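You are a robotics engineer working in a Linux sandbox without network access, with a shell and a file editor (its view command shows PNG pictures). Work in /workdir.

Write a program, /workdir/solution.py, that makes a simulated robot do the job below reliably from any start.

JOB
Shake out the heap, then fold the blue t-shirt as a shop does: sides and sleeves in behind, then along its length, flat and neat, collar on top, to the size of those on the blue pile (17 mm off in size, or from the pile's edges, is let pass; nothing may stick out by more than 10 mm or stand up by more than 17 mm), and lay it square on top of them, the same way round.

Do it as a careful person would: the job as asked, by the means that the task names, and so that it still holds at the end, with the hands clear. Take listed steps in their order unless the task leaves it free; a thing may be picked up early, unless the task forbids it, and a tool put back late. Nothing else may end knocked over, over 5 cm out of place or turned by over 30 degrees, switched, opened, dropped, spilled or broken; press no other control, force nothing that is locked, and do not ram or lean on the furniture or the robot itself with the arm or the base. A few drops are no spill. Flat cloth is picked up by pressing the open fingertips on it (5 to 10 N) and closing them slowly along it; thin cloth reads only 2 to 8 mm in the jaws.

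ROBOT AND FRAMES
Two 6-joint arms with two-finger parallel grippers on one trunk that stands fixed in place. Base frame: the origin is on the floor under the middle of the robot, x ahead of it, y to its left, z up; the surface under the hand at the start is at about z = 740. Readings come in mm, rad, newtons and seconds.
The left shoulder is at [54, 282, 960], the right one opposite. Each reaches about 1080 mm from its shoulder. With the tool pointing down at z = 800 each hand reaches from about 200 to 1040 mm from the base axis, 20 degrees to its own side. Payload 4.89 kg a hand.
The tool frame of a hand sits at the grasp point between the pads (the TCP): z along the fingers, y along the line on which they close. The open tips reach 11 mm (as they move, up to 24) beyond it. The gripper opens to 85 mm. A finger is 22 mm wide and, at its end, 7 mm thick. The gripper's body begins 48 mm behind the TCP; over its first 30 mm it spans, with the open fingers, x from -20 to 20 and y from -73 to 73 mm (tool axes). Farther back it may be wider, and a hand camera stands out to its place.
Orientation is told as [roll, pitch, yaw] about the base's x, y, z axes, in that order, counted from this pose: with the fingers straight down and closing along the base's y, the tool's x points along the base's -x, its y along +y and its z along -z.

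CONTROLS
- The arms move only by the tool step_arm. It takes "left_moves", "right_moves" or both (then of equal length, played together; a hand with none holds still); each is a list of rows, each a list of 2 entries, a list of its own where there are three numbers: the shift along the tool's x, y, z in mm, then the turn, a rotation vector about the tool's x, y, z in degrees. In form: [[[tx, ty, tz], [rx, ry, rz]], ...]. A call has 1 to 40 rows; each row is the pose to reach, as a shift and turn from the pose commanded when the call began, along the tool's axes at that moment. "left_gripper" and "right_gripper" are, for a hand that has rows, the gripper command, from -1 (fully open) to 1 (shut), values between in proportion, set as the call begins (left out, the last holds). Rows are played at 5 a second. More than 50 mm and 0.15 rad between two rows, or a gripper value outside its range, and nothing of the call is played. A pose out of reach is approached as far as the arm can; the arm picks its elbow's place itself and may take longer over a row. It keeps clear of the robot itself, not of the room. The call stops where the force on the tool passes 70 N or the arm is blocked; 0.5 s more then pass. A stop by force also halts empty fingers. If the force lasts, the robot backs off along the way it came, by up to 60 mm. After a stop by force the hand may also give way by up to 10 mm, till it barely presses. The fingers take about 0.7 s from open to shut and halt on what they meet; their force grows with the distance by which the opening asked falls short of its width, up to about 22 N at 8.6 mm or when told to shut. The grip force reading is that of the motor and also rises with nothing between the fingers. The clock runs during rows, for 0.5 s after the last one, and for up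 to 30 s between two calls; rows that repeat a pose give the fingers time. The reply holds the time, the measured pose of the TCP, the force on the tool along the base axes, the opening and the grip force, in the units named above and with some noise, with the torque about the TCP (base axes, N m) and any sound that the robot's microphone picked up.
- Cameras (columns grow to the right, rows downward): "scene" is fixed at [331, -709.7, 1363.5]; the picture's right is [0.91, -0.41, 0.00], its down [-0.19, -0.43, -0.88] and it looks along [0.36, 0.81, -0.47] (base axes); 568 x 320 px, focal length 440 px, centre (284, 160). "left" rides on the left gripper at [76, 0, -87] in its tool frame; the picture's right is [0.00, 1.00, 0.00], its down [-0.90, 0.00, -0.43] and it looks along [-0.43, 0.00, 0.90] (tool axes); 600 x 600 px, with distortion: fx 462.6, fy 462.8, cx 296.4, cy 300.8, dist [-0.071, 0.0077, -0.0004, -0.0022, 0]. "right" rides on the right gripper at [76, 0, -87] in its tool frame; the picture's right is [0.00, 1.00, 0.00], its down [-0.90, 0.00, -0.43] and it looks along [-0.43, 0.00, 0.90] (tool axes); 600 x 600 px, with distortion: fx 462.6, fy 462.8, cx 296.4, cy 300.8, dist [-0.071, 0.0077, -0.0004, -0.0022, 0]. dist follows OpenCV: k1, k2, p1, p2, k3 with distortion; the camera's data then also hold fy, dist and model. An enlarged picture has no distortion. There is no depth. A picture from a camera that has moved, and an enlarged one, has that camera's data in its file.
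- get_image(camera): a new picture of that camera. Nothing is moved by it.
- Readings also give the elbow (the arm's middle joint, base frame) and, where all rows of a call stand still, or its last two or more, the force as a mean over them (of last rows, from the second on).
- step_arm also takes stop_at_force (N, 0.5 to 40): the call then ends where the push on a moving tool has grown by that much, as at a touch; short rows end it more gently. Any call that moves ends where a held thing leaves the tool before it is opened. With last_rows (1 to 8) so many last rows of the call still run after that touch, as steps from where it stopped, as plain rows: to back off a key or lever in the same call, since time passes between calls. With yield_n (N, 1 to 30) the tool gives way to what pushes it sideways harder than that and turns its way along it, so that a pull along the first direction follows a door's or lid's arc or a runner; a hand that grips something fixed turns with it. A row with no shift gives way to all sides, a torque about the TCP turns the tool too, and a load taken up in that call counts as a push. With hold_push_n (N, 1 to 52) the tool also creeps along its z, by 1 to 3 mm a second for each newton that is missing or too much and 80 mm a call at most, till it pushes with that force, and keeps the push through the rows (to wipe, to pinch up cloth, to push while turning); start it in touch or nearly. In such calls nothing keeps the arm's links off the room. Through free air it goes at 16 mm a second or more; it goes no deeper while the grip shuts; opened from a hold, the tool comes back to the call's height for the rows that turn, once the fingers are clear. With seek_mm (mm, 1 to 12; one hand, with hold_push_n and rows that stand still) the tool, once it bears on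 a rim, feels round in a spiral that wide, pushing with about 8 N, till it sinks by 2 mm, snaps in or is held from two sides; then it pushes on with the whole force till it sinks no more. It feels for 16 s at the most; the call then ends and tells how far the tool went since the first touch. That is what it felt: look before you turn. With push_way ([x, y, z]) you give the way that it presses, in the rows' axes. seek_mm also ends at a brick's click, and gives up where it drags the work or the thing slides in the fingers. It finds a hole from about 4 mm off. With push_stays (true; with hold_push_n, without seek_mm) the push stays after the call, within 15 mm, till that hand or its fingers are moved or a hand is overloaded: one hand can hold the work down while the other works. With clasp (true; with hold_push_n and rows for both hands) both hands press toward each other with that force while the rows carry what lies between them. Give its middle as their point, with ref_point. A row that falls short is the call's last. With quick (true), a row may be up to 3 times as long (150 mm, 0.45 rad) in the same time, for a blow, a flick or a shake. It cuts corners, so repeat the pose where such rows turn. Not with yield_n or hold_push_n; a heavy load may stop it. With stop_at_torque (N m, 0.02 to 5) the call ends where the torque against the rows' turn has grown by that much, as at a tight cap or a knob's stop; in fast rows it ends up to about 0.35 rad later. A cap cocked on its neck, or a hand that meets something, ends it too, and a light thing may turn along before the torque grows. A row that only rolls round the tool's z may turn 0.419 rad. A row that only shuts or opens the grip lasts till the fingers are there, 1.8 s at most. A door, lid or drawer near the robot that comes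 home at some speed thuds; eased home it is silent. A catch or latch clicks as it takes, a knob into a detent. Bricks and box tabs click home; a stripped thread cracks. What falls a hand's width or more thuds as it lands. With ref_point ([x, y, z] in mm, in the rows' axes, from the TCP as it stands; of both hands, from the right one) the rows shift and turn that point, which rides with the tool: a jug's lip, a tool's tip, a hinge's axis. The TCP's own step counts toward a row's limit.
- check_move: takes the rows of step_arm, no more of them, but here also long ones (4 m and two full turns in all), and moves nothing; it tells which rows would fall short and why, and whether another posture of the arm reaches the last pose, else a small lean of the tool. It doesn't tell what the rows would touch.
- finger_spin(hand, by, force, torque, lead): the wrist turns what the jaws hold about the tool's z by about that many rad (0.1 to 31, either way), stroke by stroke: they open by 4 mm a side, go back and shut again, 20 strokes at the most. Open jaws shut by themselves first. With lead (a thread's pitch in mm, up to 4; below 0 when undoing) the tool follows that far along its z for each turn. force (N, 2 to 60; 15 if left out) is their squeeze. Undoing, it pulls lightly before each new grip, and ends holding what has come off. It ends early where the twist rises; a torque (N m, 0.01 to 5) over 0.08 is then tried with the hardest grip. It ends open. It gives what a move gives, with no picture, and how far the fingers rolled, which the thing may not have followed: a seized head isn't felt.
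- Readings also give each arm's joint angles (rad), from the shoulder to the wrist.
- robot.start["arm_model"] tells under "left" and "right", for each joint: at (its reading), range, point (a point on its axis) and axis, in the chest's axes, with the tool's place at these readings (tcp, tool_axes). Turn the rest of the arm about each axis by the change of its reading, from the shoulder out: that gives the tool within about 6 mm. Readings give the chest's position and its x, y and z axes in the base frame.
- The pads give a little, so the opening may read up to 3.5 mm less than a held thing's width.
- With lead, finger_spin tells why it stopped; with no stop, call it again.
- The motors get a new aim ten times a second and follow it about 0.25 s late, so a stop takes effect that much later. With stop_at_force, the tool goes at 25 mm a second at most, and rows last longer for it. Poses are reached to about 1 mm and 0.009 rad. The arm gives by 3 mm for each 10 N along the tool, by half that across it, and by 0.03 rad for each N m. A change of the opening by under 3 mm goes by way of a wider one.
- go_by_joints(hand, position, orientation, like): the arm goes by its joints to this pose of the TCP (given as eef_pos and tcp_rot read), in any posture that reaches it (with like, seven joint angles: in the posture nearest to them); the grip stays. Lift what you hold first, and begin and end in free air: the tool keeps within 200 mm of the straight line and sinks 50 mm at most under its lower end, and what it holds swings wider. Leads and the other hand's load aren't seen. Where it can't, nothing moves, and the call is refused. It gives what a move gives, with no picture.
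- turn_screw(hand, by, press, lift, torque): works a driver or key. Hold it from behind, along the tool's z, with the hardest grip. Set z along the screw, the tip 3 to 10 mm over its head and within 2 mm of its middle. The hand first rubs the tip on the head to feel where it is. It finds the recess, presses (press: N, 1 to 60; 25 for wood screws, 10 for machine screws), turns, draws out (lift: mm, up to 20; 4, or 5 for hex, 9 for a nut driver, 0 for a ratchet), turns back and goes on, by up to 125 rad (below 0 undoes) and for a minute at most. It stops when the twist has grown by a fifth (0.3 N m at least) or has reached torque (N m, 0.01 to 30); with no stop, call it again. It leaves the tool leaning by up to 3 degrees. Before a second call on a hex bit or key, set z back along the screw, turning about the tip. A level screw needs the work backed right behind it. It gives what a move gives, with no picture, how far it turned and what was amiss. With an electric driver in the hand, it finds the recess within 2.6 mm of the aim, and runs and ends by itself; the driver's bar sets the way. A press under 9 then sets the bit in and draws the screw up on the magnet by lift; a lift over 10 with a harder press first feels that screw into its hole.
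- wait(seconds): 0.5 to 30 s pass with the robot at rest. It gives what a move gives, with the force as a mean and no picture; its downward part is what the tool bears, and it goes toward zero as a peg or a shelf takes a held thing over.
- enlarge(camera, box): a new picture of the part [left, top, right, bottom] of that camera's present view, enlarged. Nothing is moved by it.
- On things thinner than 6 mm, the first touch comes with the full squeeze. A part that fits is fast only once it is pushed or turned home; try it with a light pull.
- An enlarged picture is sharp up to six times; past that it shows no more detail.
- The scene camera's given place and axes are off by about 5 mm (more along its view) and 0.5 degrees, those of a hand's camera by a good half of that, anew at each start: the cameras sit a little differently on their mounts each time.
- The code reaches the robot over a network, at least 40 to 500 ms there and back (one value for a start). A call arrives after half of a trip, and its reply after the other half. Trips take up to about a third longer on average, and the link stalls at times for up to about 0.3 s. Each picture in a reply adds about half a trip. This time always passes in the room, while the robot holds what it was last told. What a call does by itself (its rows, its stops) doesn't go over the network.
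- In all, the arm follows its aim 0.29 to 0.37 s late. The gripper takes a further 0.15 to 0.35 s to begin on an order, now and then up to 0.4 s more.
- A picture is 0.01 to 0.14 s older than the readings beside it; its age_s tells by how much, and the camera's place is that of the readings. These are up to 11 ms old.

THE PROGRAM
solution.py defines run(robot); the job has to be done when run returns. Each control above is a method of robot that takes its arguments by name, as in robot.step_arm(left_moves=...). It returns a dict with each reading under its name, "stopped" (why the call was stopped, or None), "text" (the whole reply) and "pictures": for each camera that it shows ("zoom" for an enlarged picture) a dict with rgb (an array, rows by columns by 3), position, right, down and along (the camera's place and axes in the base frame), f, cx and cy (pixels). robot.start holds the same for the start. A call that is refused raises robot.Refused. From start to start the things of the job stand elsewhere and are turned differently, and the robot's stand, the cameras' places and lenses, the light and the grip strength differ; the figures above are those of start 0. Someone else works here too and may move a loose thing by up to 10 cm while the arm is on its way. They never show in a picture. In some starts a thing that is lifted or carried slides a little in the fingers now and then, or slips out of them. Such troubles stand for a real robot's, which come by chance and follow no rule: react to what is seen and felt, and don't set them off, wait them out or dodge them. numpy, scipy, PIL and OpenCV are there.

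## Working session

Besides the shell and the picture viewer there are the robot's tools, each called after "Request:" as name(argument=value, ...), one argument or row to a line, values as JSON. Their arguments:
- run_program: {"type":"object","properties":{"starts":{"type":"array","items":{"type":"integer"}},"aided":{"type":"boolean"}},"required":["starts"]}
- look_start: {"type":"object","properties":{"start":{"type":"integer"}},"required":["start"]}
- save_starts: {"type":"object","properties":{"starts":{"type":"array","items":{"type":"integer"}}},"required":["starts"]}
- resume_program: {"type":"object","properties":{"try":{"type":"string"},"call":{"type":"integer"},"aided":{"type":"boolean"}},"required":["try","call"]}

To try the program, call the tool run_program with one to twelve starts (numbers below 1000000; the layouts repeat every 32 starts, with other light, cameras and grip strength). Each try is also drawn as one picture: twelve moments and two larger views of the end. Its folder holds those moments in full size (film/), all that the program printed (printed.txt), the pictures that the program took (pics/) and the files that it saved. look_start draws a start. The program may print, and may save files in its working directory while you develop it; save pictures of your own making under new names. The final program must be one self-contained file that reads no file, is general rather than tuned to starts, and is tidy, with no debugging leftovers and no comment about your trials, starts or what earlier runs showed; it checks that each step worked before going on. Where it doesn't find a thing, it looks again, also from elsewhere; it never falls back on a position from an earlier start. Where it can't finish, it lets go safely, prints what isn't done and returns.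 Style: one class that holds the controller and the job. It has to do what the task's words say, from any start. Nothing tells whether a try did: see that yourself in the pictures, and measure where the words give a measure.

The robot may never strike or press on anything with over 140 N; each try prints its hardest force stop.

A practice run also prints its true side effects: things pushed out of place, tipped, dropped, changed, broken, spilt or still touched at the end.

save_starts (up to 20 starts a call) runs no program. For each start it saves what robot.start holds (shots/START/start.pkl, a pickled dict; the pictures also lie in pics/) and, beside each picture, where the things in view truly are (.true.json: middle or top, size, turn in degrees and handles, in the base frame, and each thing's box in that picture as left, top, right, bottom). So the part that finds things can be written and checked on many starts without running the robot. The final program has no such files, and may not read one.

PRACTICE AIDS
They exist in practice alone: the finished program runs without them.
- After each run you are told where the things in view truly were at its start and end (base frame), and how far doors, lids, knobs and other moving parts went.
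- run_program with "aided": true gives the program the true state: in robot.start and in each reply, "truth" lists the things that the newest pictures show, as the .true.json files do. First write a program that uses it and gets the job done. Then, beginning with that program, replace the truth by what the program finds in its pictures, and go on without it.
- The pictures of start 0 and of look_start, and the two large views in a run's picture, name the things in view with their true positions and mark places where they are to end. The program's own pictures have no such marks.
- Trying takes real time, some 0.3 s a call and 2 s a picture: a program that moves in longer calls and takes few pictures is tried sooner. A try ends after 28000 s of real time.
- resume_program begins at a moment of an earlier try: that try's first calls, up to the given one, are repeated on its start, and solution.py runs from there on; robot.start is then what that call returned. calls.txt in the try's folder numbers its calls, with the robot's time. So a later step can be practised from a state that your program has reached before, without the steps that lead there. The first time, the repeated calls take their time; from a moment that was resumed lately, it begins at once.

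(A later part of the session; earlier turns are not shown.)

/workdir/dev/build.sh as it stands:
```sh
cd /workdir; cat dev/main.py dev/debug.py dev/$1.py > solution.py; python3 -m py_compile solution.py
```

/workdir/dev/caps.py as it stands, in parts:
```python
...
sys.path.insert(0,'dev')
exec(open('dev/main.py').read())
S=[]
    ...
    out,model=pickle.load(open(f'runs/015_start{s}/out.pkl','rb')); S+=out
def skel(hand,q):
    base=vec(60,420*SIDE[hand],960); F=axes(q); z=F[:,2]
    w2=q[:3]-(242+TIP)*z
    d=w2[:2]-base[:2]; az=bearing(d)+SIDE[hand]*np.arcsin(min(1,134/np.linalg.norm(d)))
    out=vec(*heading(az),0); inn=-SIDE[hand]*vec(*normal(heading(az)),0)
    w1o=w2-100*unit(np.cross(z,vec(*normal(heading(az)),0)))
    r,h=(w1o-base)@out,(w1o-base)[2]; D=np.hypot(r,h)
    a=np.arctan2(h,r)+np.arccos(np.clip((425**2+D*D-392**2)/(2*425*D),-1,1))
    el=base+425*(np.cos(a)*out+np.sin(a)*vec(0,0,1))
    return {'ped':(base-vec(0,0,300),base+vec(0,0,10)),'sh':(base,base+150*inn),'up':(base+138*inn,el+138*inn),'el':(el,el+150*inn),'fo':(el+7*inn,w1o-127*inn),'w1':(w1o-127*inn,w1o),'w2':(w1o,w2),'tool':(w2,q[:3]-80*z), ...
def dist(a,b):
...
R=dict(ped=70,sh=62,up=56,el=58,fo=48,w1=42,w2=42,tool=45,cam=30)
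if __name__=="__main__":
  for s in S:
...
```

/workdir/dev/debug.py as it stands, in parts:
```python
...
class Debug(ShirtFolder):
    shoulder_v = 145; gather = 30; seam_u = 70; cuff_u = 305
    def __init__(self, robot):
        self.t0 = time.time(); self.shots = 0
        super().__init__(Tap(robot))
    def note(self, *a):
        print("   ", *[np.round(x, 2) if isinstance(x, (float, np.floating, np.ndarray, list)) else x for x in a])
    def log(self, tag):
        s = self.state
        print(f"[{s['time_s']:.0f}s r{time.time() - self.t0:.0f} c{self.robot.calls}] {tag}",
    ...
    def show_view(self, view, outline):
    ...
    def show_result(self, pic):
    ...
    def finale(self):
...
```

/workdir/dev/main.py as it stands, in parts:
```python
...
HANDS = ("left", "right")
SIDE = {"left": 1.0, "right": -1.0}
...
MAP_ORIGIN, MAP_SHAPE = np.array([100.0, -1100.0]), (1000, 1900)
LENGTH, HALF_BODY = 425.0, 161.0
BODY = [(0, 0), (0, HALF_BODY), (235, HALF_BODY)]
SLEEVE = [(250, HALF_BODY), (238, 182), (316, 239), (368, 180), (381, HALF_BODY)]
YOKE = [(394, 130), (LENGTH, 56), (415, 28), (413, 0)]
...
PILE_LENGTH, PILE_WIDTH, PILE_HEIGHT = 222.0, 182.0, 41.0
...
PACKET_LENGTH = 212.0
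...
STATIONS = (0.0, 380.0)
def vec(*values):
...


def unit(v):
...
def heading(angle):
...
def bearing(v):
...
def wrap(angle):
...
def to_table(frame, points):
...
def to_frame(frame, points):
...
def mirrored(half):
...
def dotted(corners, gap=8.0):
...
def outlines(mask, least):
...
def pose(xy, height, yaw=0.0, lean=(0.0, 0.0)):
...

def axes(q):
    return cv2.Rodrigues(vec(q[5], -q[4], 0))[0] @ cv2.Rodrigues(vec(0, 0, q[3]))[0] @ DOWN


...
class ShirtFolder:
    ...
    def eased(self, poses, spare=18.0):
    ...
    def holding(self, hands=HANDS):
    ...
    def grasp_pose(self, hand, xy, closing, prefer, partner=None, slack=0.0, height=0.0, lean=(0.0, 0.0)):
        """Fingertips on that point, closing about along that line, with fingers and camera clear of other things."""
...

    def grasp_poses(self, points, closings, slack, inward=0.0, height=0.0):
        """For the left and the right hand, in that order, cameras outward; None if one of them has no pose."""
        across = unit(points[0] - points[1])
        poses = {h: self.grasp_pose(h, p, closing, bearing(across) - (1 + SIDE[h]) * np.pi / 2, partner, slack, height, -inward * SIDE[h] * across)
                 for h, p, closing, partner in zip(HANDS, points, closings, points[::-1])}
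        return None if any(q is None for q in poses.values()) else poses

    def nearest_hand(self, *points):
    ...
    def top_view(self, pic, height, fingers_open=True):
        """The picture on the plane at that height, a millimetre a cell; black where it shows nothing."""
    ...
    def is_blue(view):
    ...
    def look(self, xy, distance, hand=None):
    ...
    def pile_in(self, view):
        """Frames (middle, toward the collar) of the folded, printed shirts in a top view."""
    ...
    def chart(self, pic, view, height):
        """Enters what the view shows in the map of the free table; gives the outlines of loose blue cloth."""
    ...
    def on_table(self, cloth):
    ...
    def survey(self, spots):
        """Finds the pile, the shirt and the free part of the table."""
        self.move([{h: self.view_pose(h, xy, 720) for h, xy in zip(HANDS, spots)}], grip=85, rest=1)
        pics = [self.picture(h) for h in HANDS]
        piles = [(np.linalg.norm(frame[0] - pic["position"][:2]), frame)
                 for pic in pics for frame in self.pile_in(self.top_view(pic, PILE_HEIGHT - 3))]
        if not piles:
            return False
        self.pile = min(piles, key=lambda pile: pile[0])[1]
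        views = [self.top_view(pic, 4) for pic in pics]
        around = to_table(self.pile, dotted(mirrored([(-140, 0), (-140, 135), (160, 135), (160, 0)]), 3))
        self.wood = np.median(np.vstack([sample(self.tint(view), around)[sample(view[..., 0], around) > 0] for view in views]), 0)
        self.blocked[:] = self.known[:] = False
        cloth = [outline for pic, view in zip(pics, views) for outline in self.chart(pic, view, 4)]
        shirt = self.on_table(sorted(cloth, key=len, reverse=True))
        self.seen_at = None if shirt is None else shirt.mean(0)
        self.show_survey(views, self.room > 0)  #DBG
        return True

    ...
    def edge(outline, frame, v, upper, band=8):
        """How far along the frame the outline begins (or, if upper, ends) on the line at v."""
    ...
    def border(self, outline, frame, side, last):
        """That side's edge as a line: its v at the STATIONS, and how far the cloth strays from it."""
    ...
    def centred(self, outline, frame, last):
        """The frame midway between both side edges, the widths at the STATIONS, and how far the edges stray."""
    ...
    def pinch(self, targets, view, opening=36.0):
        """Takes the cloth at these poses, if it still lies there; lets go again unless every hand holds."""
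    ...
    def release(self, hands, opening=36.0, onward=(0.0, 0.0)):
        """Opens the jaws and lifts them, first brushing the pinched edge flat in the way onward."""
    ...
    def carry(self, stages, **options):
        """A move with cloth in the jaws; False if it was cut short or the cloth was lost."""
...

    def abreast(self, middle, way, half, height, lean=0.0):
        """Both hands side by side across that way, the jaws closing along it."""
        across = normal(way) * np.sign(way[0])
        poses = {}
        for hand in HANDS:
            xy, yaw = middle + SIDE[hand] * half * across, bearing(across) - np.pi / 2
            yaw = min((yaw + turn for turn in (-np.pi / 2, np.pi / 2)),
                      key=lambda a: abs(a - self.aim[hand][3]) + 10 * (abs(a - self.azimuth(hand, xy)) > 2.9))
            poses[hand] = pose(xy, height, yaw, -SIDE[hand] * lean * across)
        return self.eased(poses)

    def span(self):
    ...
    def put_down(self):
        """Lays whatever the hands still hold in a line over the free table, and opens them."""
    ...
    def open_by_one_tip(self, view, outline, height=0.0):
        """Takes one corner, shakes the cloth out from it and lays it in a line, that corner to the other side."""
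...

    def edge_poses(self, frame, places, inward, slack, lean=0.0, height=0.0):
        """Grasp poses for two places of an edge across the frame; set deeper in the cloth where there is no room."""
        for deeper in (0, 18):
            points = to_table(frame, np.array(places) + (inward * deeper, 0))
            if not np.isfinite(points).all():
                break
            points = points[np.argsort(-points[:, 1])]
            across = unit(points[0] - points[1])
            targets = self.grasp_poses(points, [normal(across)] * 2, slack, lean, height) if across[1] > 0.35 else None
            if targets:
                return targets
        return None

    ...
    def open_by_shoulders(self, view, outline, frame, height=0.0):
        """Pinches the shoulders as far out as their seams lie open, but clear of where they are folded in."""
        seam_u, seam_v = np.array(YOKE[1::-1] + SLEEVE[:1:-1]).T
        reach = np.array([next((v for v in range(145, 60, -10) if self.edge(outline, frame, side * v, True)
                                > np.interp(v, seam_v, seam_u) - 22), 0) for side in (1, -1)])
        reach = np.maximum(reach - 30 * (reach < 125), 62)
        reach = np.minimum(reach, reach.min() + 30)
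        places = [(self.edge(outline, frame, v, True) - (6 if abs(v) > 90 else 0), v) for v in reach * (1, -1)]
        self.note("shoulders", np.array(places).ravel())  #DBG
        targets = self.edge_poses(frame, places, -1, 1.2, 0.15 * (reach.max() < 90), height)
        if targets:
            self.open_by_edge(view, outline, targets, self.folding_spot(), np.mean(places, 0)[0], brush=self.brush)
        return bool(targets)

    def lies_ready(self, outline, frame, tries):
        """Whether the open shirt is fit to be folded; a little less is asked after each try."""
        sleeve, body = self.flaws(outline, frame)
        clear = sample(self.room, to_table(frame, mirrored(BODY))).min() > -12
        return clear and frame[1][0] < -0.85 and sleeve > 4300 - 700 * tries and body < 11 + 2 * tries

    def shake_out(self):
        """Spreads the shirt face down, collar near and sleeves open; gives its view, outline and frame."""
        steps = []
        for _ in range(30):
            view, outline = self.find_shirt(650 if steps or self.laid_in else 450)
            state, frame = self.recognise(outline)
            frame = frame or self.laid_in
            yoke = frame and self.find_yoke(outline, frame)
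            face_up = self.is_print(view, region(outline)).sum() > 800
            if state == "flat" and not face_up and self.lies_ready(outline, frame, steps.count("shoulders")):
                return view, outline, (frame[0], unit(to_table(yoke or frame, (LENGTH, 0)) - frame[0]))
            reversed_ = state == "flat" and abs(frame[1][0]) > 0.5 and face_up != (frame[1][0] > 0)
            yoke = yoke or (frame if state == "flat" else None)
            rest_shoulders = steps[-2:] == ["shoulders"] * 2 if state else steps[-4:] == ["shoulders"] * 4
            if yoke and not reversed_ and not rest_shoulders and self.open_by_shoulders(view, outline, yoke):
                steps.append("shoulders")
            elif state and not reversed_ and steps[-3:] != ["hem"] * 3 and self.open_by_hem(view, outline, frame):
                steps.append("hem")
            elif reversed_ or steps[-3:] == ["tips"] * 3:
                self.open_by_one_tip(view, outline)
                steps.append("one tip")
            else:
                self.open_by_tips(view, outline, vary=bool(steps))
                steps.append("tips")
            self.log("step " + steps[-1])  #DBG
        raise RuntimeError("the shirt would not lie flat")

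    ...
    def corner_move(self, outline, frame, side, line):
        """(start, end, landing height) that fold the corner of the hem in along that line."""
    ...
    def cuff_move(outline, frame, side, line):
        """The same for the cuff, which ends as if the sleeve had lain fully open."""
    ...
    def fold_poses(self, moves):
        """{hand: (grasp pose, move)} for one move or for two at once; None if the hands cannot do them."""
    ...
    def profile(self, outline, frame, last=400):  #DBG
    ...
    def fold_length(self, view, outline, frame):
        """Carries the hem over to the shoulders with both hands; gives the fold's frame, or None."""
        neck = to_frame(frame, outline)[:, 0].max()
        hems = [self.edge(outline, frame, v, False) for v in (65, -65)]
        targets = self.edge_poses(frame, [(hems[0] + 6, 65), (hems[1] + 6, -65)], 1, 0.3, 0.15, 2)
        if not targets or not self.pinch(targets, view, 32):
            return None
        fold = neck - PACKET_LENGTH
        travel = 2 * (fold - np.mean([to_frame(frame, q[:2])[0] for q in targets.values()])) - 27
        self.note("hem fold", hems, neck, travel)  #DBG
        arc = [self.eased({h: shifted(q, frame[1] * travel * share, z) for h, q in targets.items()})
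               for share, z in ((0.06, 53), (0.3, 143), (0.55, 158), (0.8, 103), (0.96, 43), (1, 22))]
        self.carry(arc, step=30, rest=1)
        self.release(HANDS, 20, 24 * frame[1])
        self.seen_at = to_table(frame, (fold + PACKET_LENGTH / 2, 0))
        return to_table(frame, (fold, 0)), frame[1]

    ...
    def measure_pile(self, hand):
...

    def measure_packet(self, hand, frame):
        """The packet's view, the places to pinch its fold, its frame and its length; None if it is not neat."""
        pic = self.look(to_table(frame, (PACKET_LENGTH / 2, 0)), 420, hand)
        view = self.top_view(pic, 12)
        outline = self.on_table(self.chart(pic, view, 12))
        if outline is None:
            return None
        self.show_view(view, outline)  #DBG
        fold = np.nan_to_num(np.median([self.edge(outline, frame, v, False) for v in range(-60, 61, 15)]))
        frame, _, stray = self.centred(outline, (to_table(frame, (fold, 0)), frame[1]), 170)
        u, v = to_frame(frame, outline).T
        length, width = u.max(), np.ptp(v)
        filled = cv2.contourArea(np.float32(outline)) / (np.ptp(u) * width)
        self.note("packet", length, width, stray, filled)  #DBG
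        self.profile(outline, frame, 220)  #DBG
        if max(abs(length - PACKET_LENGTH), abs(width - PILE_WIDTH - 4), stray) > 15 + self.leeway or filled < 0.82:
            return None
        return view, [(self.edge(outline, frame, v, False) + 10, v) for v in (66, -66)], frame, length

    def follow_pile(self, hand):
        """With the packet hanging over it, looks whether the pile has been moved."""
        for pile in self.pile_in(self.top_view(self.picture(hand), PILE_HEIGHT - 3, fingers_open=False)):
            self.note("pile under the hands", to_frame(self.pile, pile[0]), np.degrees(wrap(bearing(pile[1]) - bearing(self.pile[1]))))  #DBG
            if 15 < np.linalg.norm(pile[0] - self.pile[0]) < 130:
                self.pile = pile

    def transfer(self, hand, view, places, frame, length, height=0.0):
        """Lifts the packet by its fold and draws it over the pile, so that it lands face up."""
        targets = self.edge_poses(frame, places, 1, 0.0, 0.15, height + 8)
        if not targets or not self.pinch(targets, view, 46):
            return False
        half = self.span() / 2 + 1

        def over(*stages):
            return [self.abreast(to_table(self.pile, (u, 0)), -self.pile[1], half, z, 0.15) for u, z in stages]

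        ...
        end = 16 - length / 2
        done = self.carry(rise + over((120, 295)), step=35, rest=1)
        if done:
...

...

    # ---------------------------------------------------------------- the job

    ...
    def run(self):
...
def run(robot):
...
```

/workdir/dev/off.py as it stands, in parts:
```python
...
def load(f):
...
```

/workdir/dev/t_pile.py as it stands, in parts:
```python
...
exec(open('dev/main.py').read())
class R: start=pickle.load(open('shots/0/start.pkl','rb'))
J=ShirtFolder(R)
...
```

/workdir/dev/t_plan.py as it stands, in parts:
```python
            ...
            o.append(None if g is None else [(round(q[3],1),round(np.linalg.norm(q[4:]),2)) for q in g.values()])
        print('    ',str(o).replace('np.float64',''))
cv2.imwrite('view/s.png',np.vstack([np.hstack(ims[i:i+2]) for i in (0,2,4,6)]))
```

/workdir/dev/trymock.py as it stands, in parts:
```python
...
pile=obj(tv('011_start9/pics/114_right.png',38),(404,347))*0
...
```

```bash
cd /workdir; cat > dev/patch3.py <<'E'
s = open('dev/main.py').read()
def rep(a, b, n=1):
    global s
    assert s.count(a) == n, (s.count(a), a)
    s = s.replace(a, b)
rep('''    def grasp_poses(self, points, closings, slack, inward=0.0, height=0.0):''', '''    def grasp_poses(self, points, closings, slack, height=0.0):''')
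rep('''        across = unit(points[0] - points[1])
        poses = {h: self.grasp_pose(h, p, closing, bearing(across) - (1 + SIDE[h]) * np.pi / 2, partner, slack, height, -inward * SIDE[h] * across)''',
'''        across = unit(points[0] - points[1])
        lean = splay(np.linalg.norm(points[0] - points[1])) * across
        poses = {h: self.grasp_pose(h, p, closing, bearing(across) - (1 + SIDE[h]) * np.pi / 2, partner, slack, height, -SIDE[h] * lean)''')
rep('''def axes(q):''', '''def splay(span):
    """By how much two hands that far apart lean away from each other."""
    return float(np.interp(span, (140, 190), (0.15, 0)))


def axes(q):''')
rep("def abreast(self, middle, way, half, height, lean=0.0):", "def abreast(self, middle, way, half, height):")
rep("-SIDE[hand] * lean * across)\n        return self.eased", "-SIDE[hand] * splay(2 * half) * across)\n        return self.eased")
rep("inward, slack, lean=0.0, height=0.0):", "inward, slack, height=0.0):")
rep("slack, lean, height) if across", "slack, height) if across")
rep("-1, 1.2, 0.15 * (reach.max() < 90), height)", "-1, 1.2, height)")
rep("1, 0.3, 0.15, 2)", "1, 0.3, 2)")
rep("sleeve > 4300 - 700 * tries and body < 11 + 2 * tries", "sleeve > 3700 - 700 * tries and body < 13 + 2 * tries")
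rep('''        steps = []
        for _ in range(30):''', '''        steps, tries = [], 0
        for _ in range(30):''')
rep('''            if state == "flat" and not face_up and self.lies_ready(outline, frame, steps.count("shoulders")):
                return view, outline, (frame[0], unit(to_table(yoke or frame, (LENGTH, 0)) - frame[0]))
''', '''            if state == "flat" and not face_up and steps[-1:] != ["hem"]:
                if self.lies_ready(outline, frame, tries):
                    return view, outline, (frame[0], unit(to_table(yoke or frame, (LENGTH, 0)) - frame[0]))
                tries += 1
''')
rep('''        if not piles:
            return False
        self.pile = min(piles, key=lambda pile: pile[0])[1]
''', '''        if not piles:
            return False
        self.pile = min(piles, key=lambda pile: pile[0])[1]
''')
a, b = s.index("    def measure_packet"), s.index("    def follow_pile")
s = s[:a] + '''    def measure_packet(self, hand, frame):
        """The packet's view, its frame, the places to pinch its fold and its length; None if it is not neat."""
        pic = self.look(to_table(frame, (PACKET_LENGTH / 2, 0)), 420, hand)
        view = self.top_view(pic, 12)
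        outline = self.on_table(self.chart(pic, view, 12))
        if outline is None:
            return None
        self.show_view(view, outline)  #DBG
        fold = np.nan_to_num(np.median([self.edge(outline, frame, v, False) for v in range(-60, 61, 15)]), nan=99)
        frame, _, stray = self.centred(outline, (to_table(frame, (fold, 0)), frame[1]), 170)
        u, v = to_frame(frame, outline).T
        length = min(PACKET_LENGTH - fold, u.max())
        filled = cv2.contourArea(np.float32(outline)) / (np.ptp(u) * np.ptp(v))
        self.note("packet", length, PACKET_LENGTH - fold, u.max(), "width", np.ptp(v), stray, filled)  #DBG
        self.profile(outline, frame, 220)  #DBG
        errors = length - PACKET_LENGTH, u.max() - length - 8, np.ptp(v) - PILE_WIDTH - 5, stray
        if np.abs(errors).max() > 16 + self.leeway or filled < 0.8:
            return None
        return view, frame, [(self.edge(outline, frame, v, False) + 10, v) for v in (66, -66)], length

''' + s[b:]
a, b = s.index("    def transfer"), s.index("    # ---------------------------------------------------------------- the job")
s = s[:a] + '''    def transfer(self, hand, frame, length, height):
        """Lifts the packet, held by its fold, and draws it over the pile so that it lands face up."""
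        half, end = self.span() / 2 + 1, 16 - length / 2

        def over(*stages):
            return [self.abreast(to_table(self.pile, (u, 0)), -self.pile[1], half, z) for u, z in stages]

        rise = [self.abreast(to_table(frame, (u, 0)), frame[1], half, z) for u, z in ((35, 80 + height), (110, 185 + height), (150, 295))]
        self.laid_in = None
        done = self.carry(rise + over((120, 295)), step=35, rest=1)
        if done:
            self.follow_pile(hand)
            done = self.carry(over((165, 285), (160, 235), (70, 205), (0, 150), (end + 45, 92), (end + 20, 70), (end, 60)), step=22, rest=1)
        if not done and self.holding():
            self.put_down()
            return False
        self.log("on pile")  #DBG
        self.release(HANDS, 30)
        return done or not self.fell_on_table(hand)

    def fell_on_table(self, hand):
        pic = self.look((self.pile[0] + self.seen_at) / 2, 720, hand)
        outline = self.on_table(self.chart(pic, self.top_view(pic, 4), 4))
        if outline is not None:
            self.seen_at = outline.mean(0)
        return outline is not None

    def misfit(self, outline, printed):
        """How far the packet is shifted and turned on the pile, and how far any of it stands over the edges."""
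        u, v = to_frame(self.pile, outline).T
        near = np.nan_to_num(np.median([self.edge(outline, self.pile, line, False) for line in range(-60, 61, 15)]))
        left, right = (np.interp(80, STATIONS, self.border(outline, (to_table(self.pile, (-100, 0)), self.pile[1]), side, 170)[0])
                       for side in (1, -1))
        half = vec(PILE_LENGTH, PILE_WIDTH) / 2
        shift = np.maximum(vec(u.max(), left) - half, 0) - np.maximum(-vec(near, right) - half, 0)
        return shift, wrap(bearing(printed[1]) - bearing(self.pile[1])), (np.abs([u, v]).max(1) - half).max()

    def stack(self, frame):
        """Lays the packet on the pile and checks it there: lays it anew if it is askew, takes it off if it is untidy."""
        hand = self.nearest_hand(frame[0], to_table(self.pile, (150, 0)))
        self.measure_pile(hand)
        packet = self.measure_packet(hand, frame)
        if not packet:
            return False
        view, frame, places, length = packet
        for height in (0, PILE_HEIGHT, PILE_HEIGHT):
            targets = self.edge_poses(frame, places, 1, 0.0, height + 8)
            if not targets or not self.pinch(targets, view, 46):
                if height:
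                    continue
                return False
            if not self.transfer(hand, frame, length, height):
                return False
            pic = self.look(self.pile[0], 420, hand)
            self.show_result(pic)  #DBG
            view = self.top_view(pic, PILE_HEIGHT + 17)
            outline = min(outlines(self.is_blue(view), 20000), key=lambda o: np.linalg.norm(o.mean(0) - self.pile[0]), default=None)
            if outline is None:
                return False
            printed = self.pile_in(self.top_view(pic, PILE_HEIGHT + 24))
            if not printed:
                self.open_by_one_tip(view, outline, PILE_HEIGHT)
                return False
            shift, turn, proud = self.misfit(outline, printed[0])
            self.note("RESULT misfit", shift, np.degrees(turn), proud)  #DBG
            axis = heading(bearing(self.pile[1]) + turn * (abs(turn) > 0.12))
            frame, places = (to_table(self.pile, shift) - axis * PILE_LENGTH / 2, axis), [(10, 66), (10, -66)]
            if np.abs(shift).max() < 13 + self.leeway and abs(turn) < 0.12 + self.leeway / 100:
                if proud < 18 + self.leeway:
                    return True
                break
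        if not self.open_by_shoulders(view, outline, (to_table(frame, (PILE_LENGTH - LENGTH, 0)), frame[1]), PILE_HEIGHT):
            self.open_by_one_tip(view, outline, PILE_HEIGHT)
        return False

''' + s[b:]
open('dev/main.py', 'w').write(s)
d = open('dev/debug.py').read()
d = d.replace("shoulder_v = 145; gather = 30; seam_u = 70; cuff_u = 305", "brush = 22")
open('dev/debug.py', 'w').write(d)
E
python3 dev/patch3.py; cat > dev/m1.py <<'E'
def main(job):
    log = job.log
    t0 = job.state["time_s"]
    def limited(tag):
        log(tag)
        if tag.startswith("step") and job.state["time_s"] > t0 + 300: raise RuntimeError("time")
    job.log = limited
    k = int(abs(job.state["left_eef_pos"][0]) * 10 + abs(job.state["right_eef_pos"][1]) * 10)
    job.brush = (0, 22)[k % 2]
    print("VARIANT brush", job.brush)
    job.run()
    job.finale()
E
cat dev/trymock.py; cat > dev/t_two.py <<'E'
import sys; sys.path.insert(0,'dev')
src=open('dev/caps.py').read()
exec(open('dev/main.py').read())
import pickle
exec(src[src.index("def skel"):src.index("if __name__")])
class Rb: start=pickle.load(open('shots/0/start.pkl','rb'))
J=ShirtFolder(Rb); J.room=np.full(MAP_SHAPE,100.)
for o,a in [((700,-340),-160),((708,-396),-168),((708,-436),180),((748,-380),-164),((748,-420),-172),((652,-252),-164),((660,-348),-168),((640,-380),-176),((748,-244),-164),((692,-36),-156),((684,-100),168),((700,-50),180),((700,-130),180),((700,-20),170),((700,60),180)]:
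    f=(vec(*o),heading(np.radians(a))); out=to_table(f,dotted(mirrored(BODY+SLEEVE+YOKE),1))
    for force in (None,):
        plan=J.fold_poses([J.cuff_move(out,f,-1,92),J.corner_move(out,f,-1,84)])
        if not plan: print(o,a,None); continue
        worst=[]
        for sh,r in ((0,0),(0,.5),(.28,.42),(.5,.485),(.72,.4),(1,0),(1.1,0.4)):
            q=J.eased({h:pose(s+(e-s)*sh,np.linalg.norm(e-s)*r,t[3]) for h,(t,(s,e,l)) in plan.items()})
            K={h:skel(h,q[h])[0] for h in HANDS}
            worst.append(min((round(dist(K['left'][a_],K['right'][b])-R[a_]-R[b]),a_,b) for a_ in R for b in R)+(sh,))
        print(o,a,'left takes','corner' if plan['left'][1][2]==14 else 'cuff',min(worst),[(round(t[3],1),round(np.linalg.norm(t[4:]),2)) for t,_ in plan.values()],[round(np.linalg.norm(x[4:]),2) for x in q.values()])
E
python3 dev/t_two.py | sed 's/np.float64//g'
```

```text
import sys,os; sys.path.insert(0,'/workdir/dev')
from mock import *
os.makedirs('/tmp/m',exist_ok=True); os.chdir('/tmp/m')
out=sys.stdout
exec(open('/workdir/solution.py').read().replace('sys.stdout = open("log.txt", "w", buffering=1)',''))
S=ShirtFolder.__new__(ShirtFolder)
def tv(f,h=4): return S.top_view(load('/workdir/runs/'+f),h)
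def obj(view,near):
    o=min(outlines(S.is_blue(view),6000),key=lambda o:np.linalg.norm(o.mean(0)-near)); return view*region(o)[...,None].astype('u1')
import glob
def picsof(r): return [f[len('/workdir/runs/'):] for f in sorted(glob.glob(f'/workdir/runs/{r}/pics/*.png')) if 'scene' not in f]
base=np.zeros((*MAP_SHAPE,3),'u1'); base[:]=(110,115,100); base[152:865,0:1660]=(150,105,72)
base[185:570,400:762]=(230,225,200); base[615:760,835:1000]=(220,190,70); base[635:760,1070:1350]=(170,50,50)
pile=obj(tv('011_start9/pics/114_right.png',38),(404,347))*0
p=load('/workdir/runs/006_start14/pics/002_left.png'); v=obj(S.top_view(p,38),(474,84)); pile=np.roll(v,(-60,260),(0,1))
P6=picsof('006_start9'); print(P6)
seq=[obj(tv(P6[-5]),(711,397)),obj(tv(P6[-2]),(450,-50)),obj(tv(picsof('007_start9')[-1]),(500,-50)),obj(tv(picsof('009_start9')[-2]),(500,-50))]
def poly(pts):
    im=np.zeros_like(base); im[region(to_table((vec(690,-50),vec(-1,0)),pts))]=(60,100,160); return im
seq.append(poly(mirrored(BODY+SLEEVE+YOKE)))
half=np.array(BODY+SLEEVE+YOKE,float)
seq.append(poly(np.vstack([[(0,0),(0,90),(410,90),(425,56)],half[::-1]*(1,-1)])))
seq.append(poly(mirrored([(0,90),(410,90),(425,56),(413,0)])))
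seq.append(poly(mirrored([(204,90),(410,90),(425,56),(413,0)])))
seq.append(base*0)
def world(n):
    s=seq[min(n,len(seq)-1)]; return np.where(s.any(-1,keepdims=True),s,base),pile
run(Mock(world))
(700, -340) -160 left takes corner (162, 'w1', 'tool', 0) [((-2.8), (0.0)), ((0.3), (0.0))] [(0.38), (0.0)]
(708, -396) -168 left takes corner (145, 'w1', 'tool', 0) [((-2.9), (0.0)), ((0.2), (0.0))] [(0.62), (0.0)]
(708, -436) 180 left takes corner (103, 'w1', 'tool', 0) [((-3.2), (0.26)), ((0.0), (0.0))] [(0.86), (0.0)]
(748, -380) -164 left takes corner (145, 'w1', 'tool', 0) [((-2.9), (0.06)), ((0.3), (0.0))] [(0.72), (0.0)]
(748, -420) -172 None
(652, -252) -164 left takes corner (151, 'w1', 'tool', 0) [((-2.9), (0.0)), ((0.3), (0.0))] [(0.0), (0.0)]
(660, -348) -168 left takes corner (152, 'w1', 'tool', 0) [((-2.9), (0.0)), ((0.2), (0.0))] [(0.3), (0.0)]
(640, -380) -176 left takes corner (143, 'w1', 'tool', 0) [((-3.1), (0.0)), ((0.1), (0.0))] [(0.34), (0.02)]
(748, -244) -164 left takes corner (146, 'w1', 'tool', 0) [((-2.9), (0.0)), ((0.3), (0.0))] [(0.22), (0.0)]
(692, -36) -156 left takes corner (141, 'w1', 'tool', 0) [((-2.7), (0.0)), ((0.4), (0.0))] [(0.0), (0.0)]
(684, -100) 168 left takes cuff (120, 'tool', 'up', 1.1) [((-0.2), (0.0)), ((2.9), (0.0))] [(0.0), (0.0)]
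(700, -50) 180 left takes cuff (87, 'tool', 'fo', 1.1) [((0.0), (0.0)), ((3.1), (0.0))] [(0.0), (0.0)]
(700, -130) 180 left takes cuff (64, 'tool', 'fo', 1.1) [((0.0), (0.0)), ((3.1), (0.0))] [(0.02), (0.0)]
(700, -20) 170 left takes cuff (124, 'tool', 'el', 1.1) [((-0.2), (0.0)), ((3.0), (0.0))] [(0.0), (0.0)]
(700, 60) 180 left takes cuff (103, 'tool', 'el', 1.1) [((0.0), (0.0)), ((3.1), (0.0))] [(0.0), (0.0)]
```

```bash
cd /workdir; ls dev runs | head -100; wc -l dev/*.py
```

```text
dev:
__pycache__
base.py
build.sh
caps.py
core.py
debug.py
e1.py
e2.py
e3.py
e4.py
e5.py
e6.py
e7.py
e8.py
e9.py
ex.py
head.py
k1.py
k2.py
last.sh
m1.py
main.py
main_v1.py
main_v2.py
main_v3.py
mock.py
mont.py
off.py
patch1.py
patch2.py
patch3.py
strip.py
t_free.py
t_pile.py
t_plan.py
t_two.py
tail.py
trymock.py
x1.py

runs:
003_start0
004_start0
005_start14
005_start15
005_start6
006_start0
006_start14
006_start15
006_start3
006_start5
006_start6
006_start7
006_start9
007_start9
008_start9
009_start9
010_start9
011_start9
012_start9
013_start0
013_start13
013_start14
013_start15
013_start2
013_start3
013_start5
013_start7
013_start8
013_start9
014_start0
014_start2
014_start3
014_start4
015_start0
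015_start32
015_start64
016_start0
016_start10
016_start13
016_start14
016_start15
016_start2
016_start35
016_start37
016_start39
016_start41
017_start0
018_start3
018_start32
018_start34
018_start38
018_start42
018_start45
018_start46
018_start47
018_start5
018_start7
018_start8
    52 dev/base.py
    28 dev/caps.py
   242 dev/core.py
    99 dev/debug.py
    14 dev/e1.py
    25 dev/e2.py
    86 dev/e3.py
    23 dev/e4.py
    16 dev/e5.py
    22 dev/e6.py
    20 dev/e7.py
    30 dev/e8.py
    38 dev/e9.py
    34 dev/ex.py
     2 dev/head.py
    29 dev/k1.py
    18 dev/k2.py
    12 dev/m1.py
  1069 dev/main.py
   813 dev/main_v1.py
   877 dev/main_v2.py
   906 dev/main_v3.py
    43 dev/mock.py
    13 dev/mont.py
     4 dev/off.py
   300 dev/patch1.py
   159 dev/patch2.py
   144 dev/patch3.py
    17 dev/strip.py
    20 dev/t_free.py
    17 dev/t_pile.py
    23 dev/t_plan.py
    18 dev/t_two.py
   321 dev/tail.py
    28 dev/trymock.py
    63 dev/x1.py
  5625 total
```

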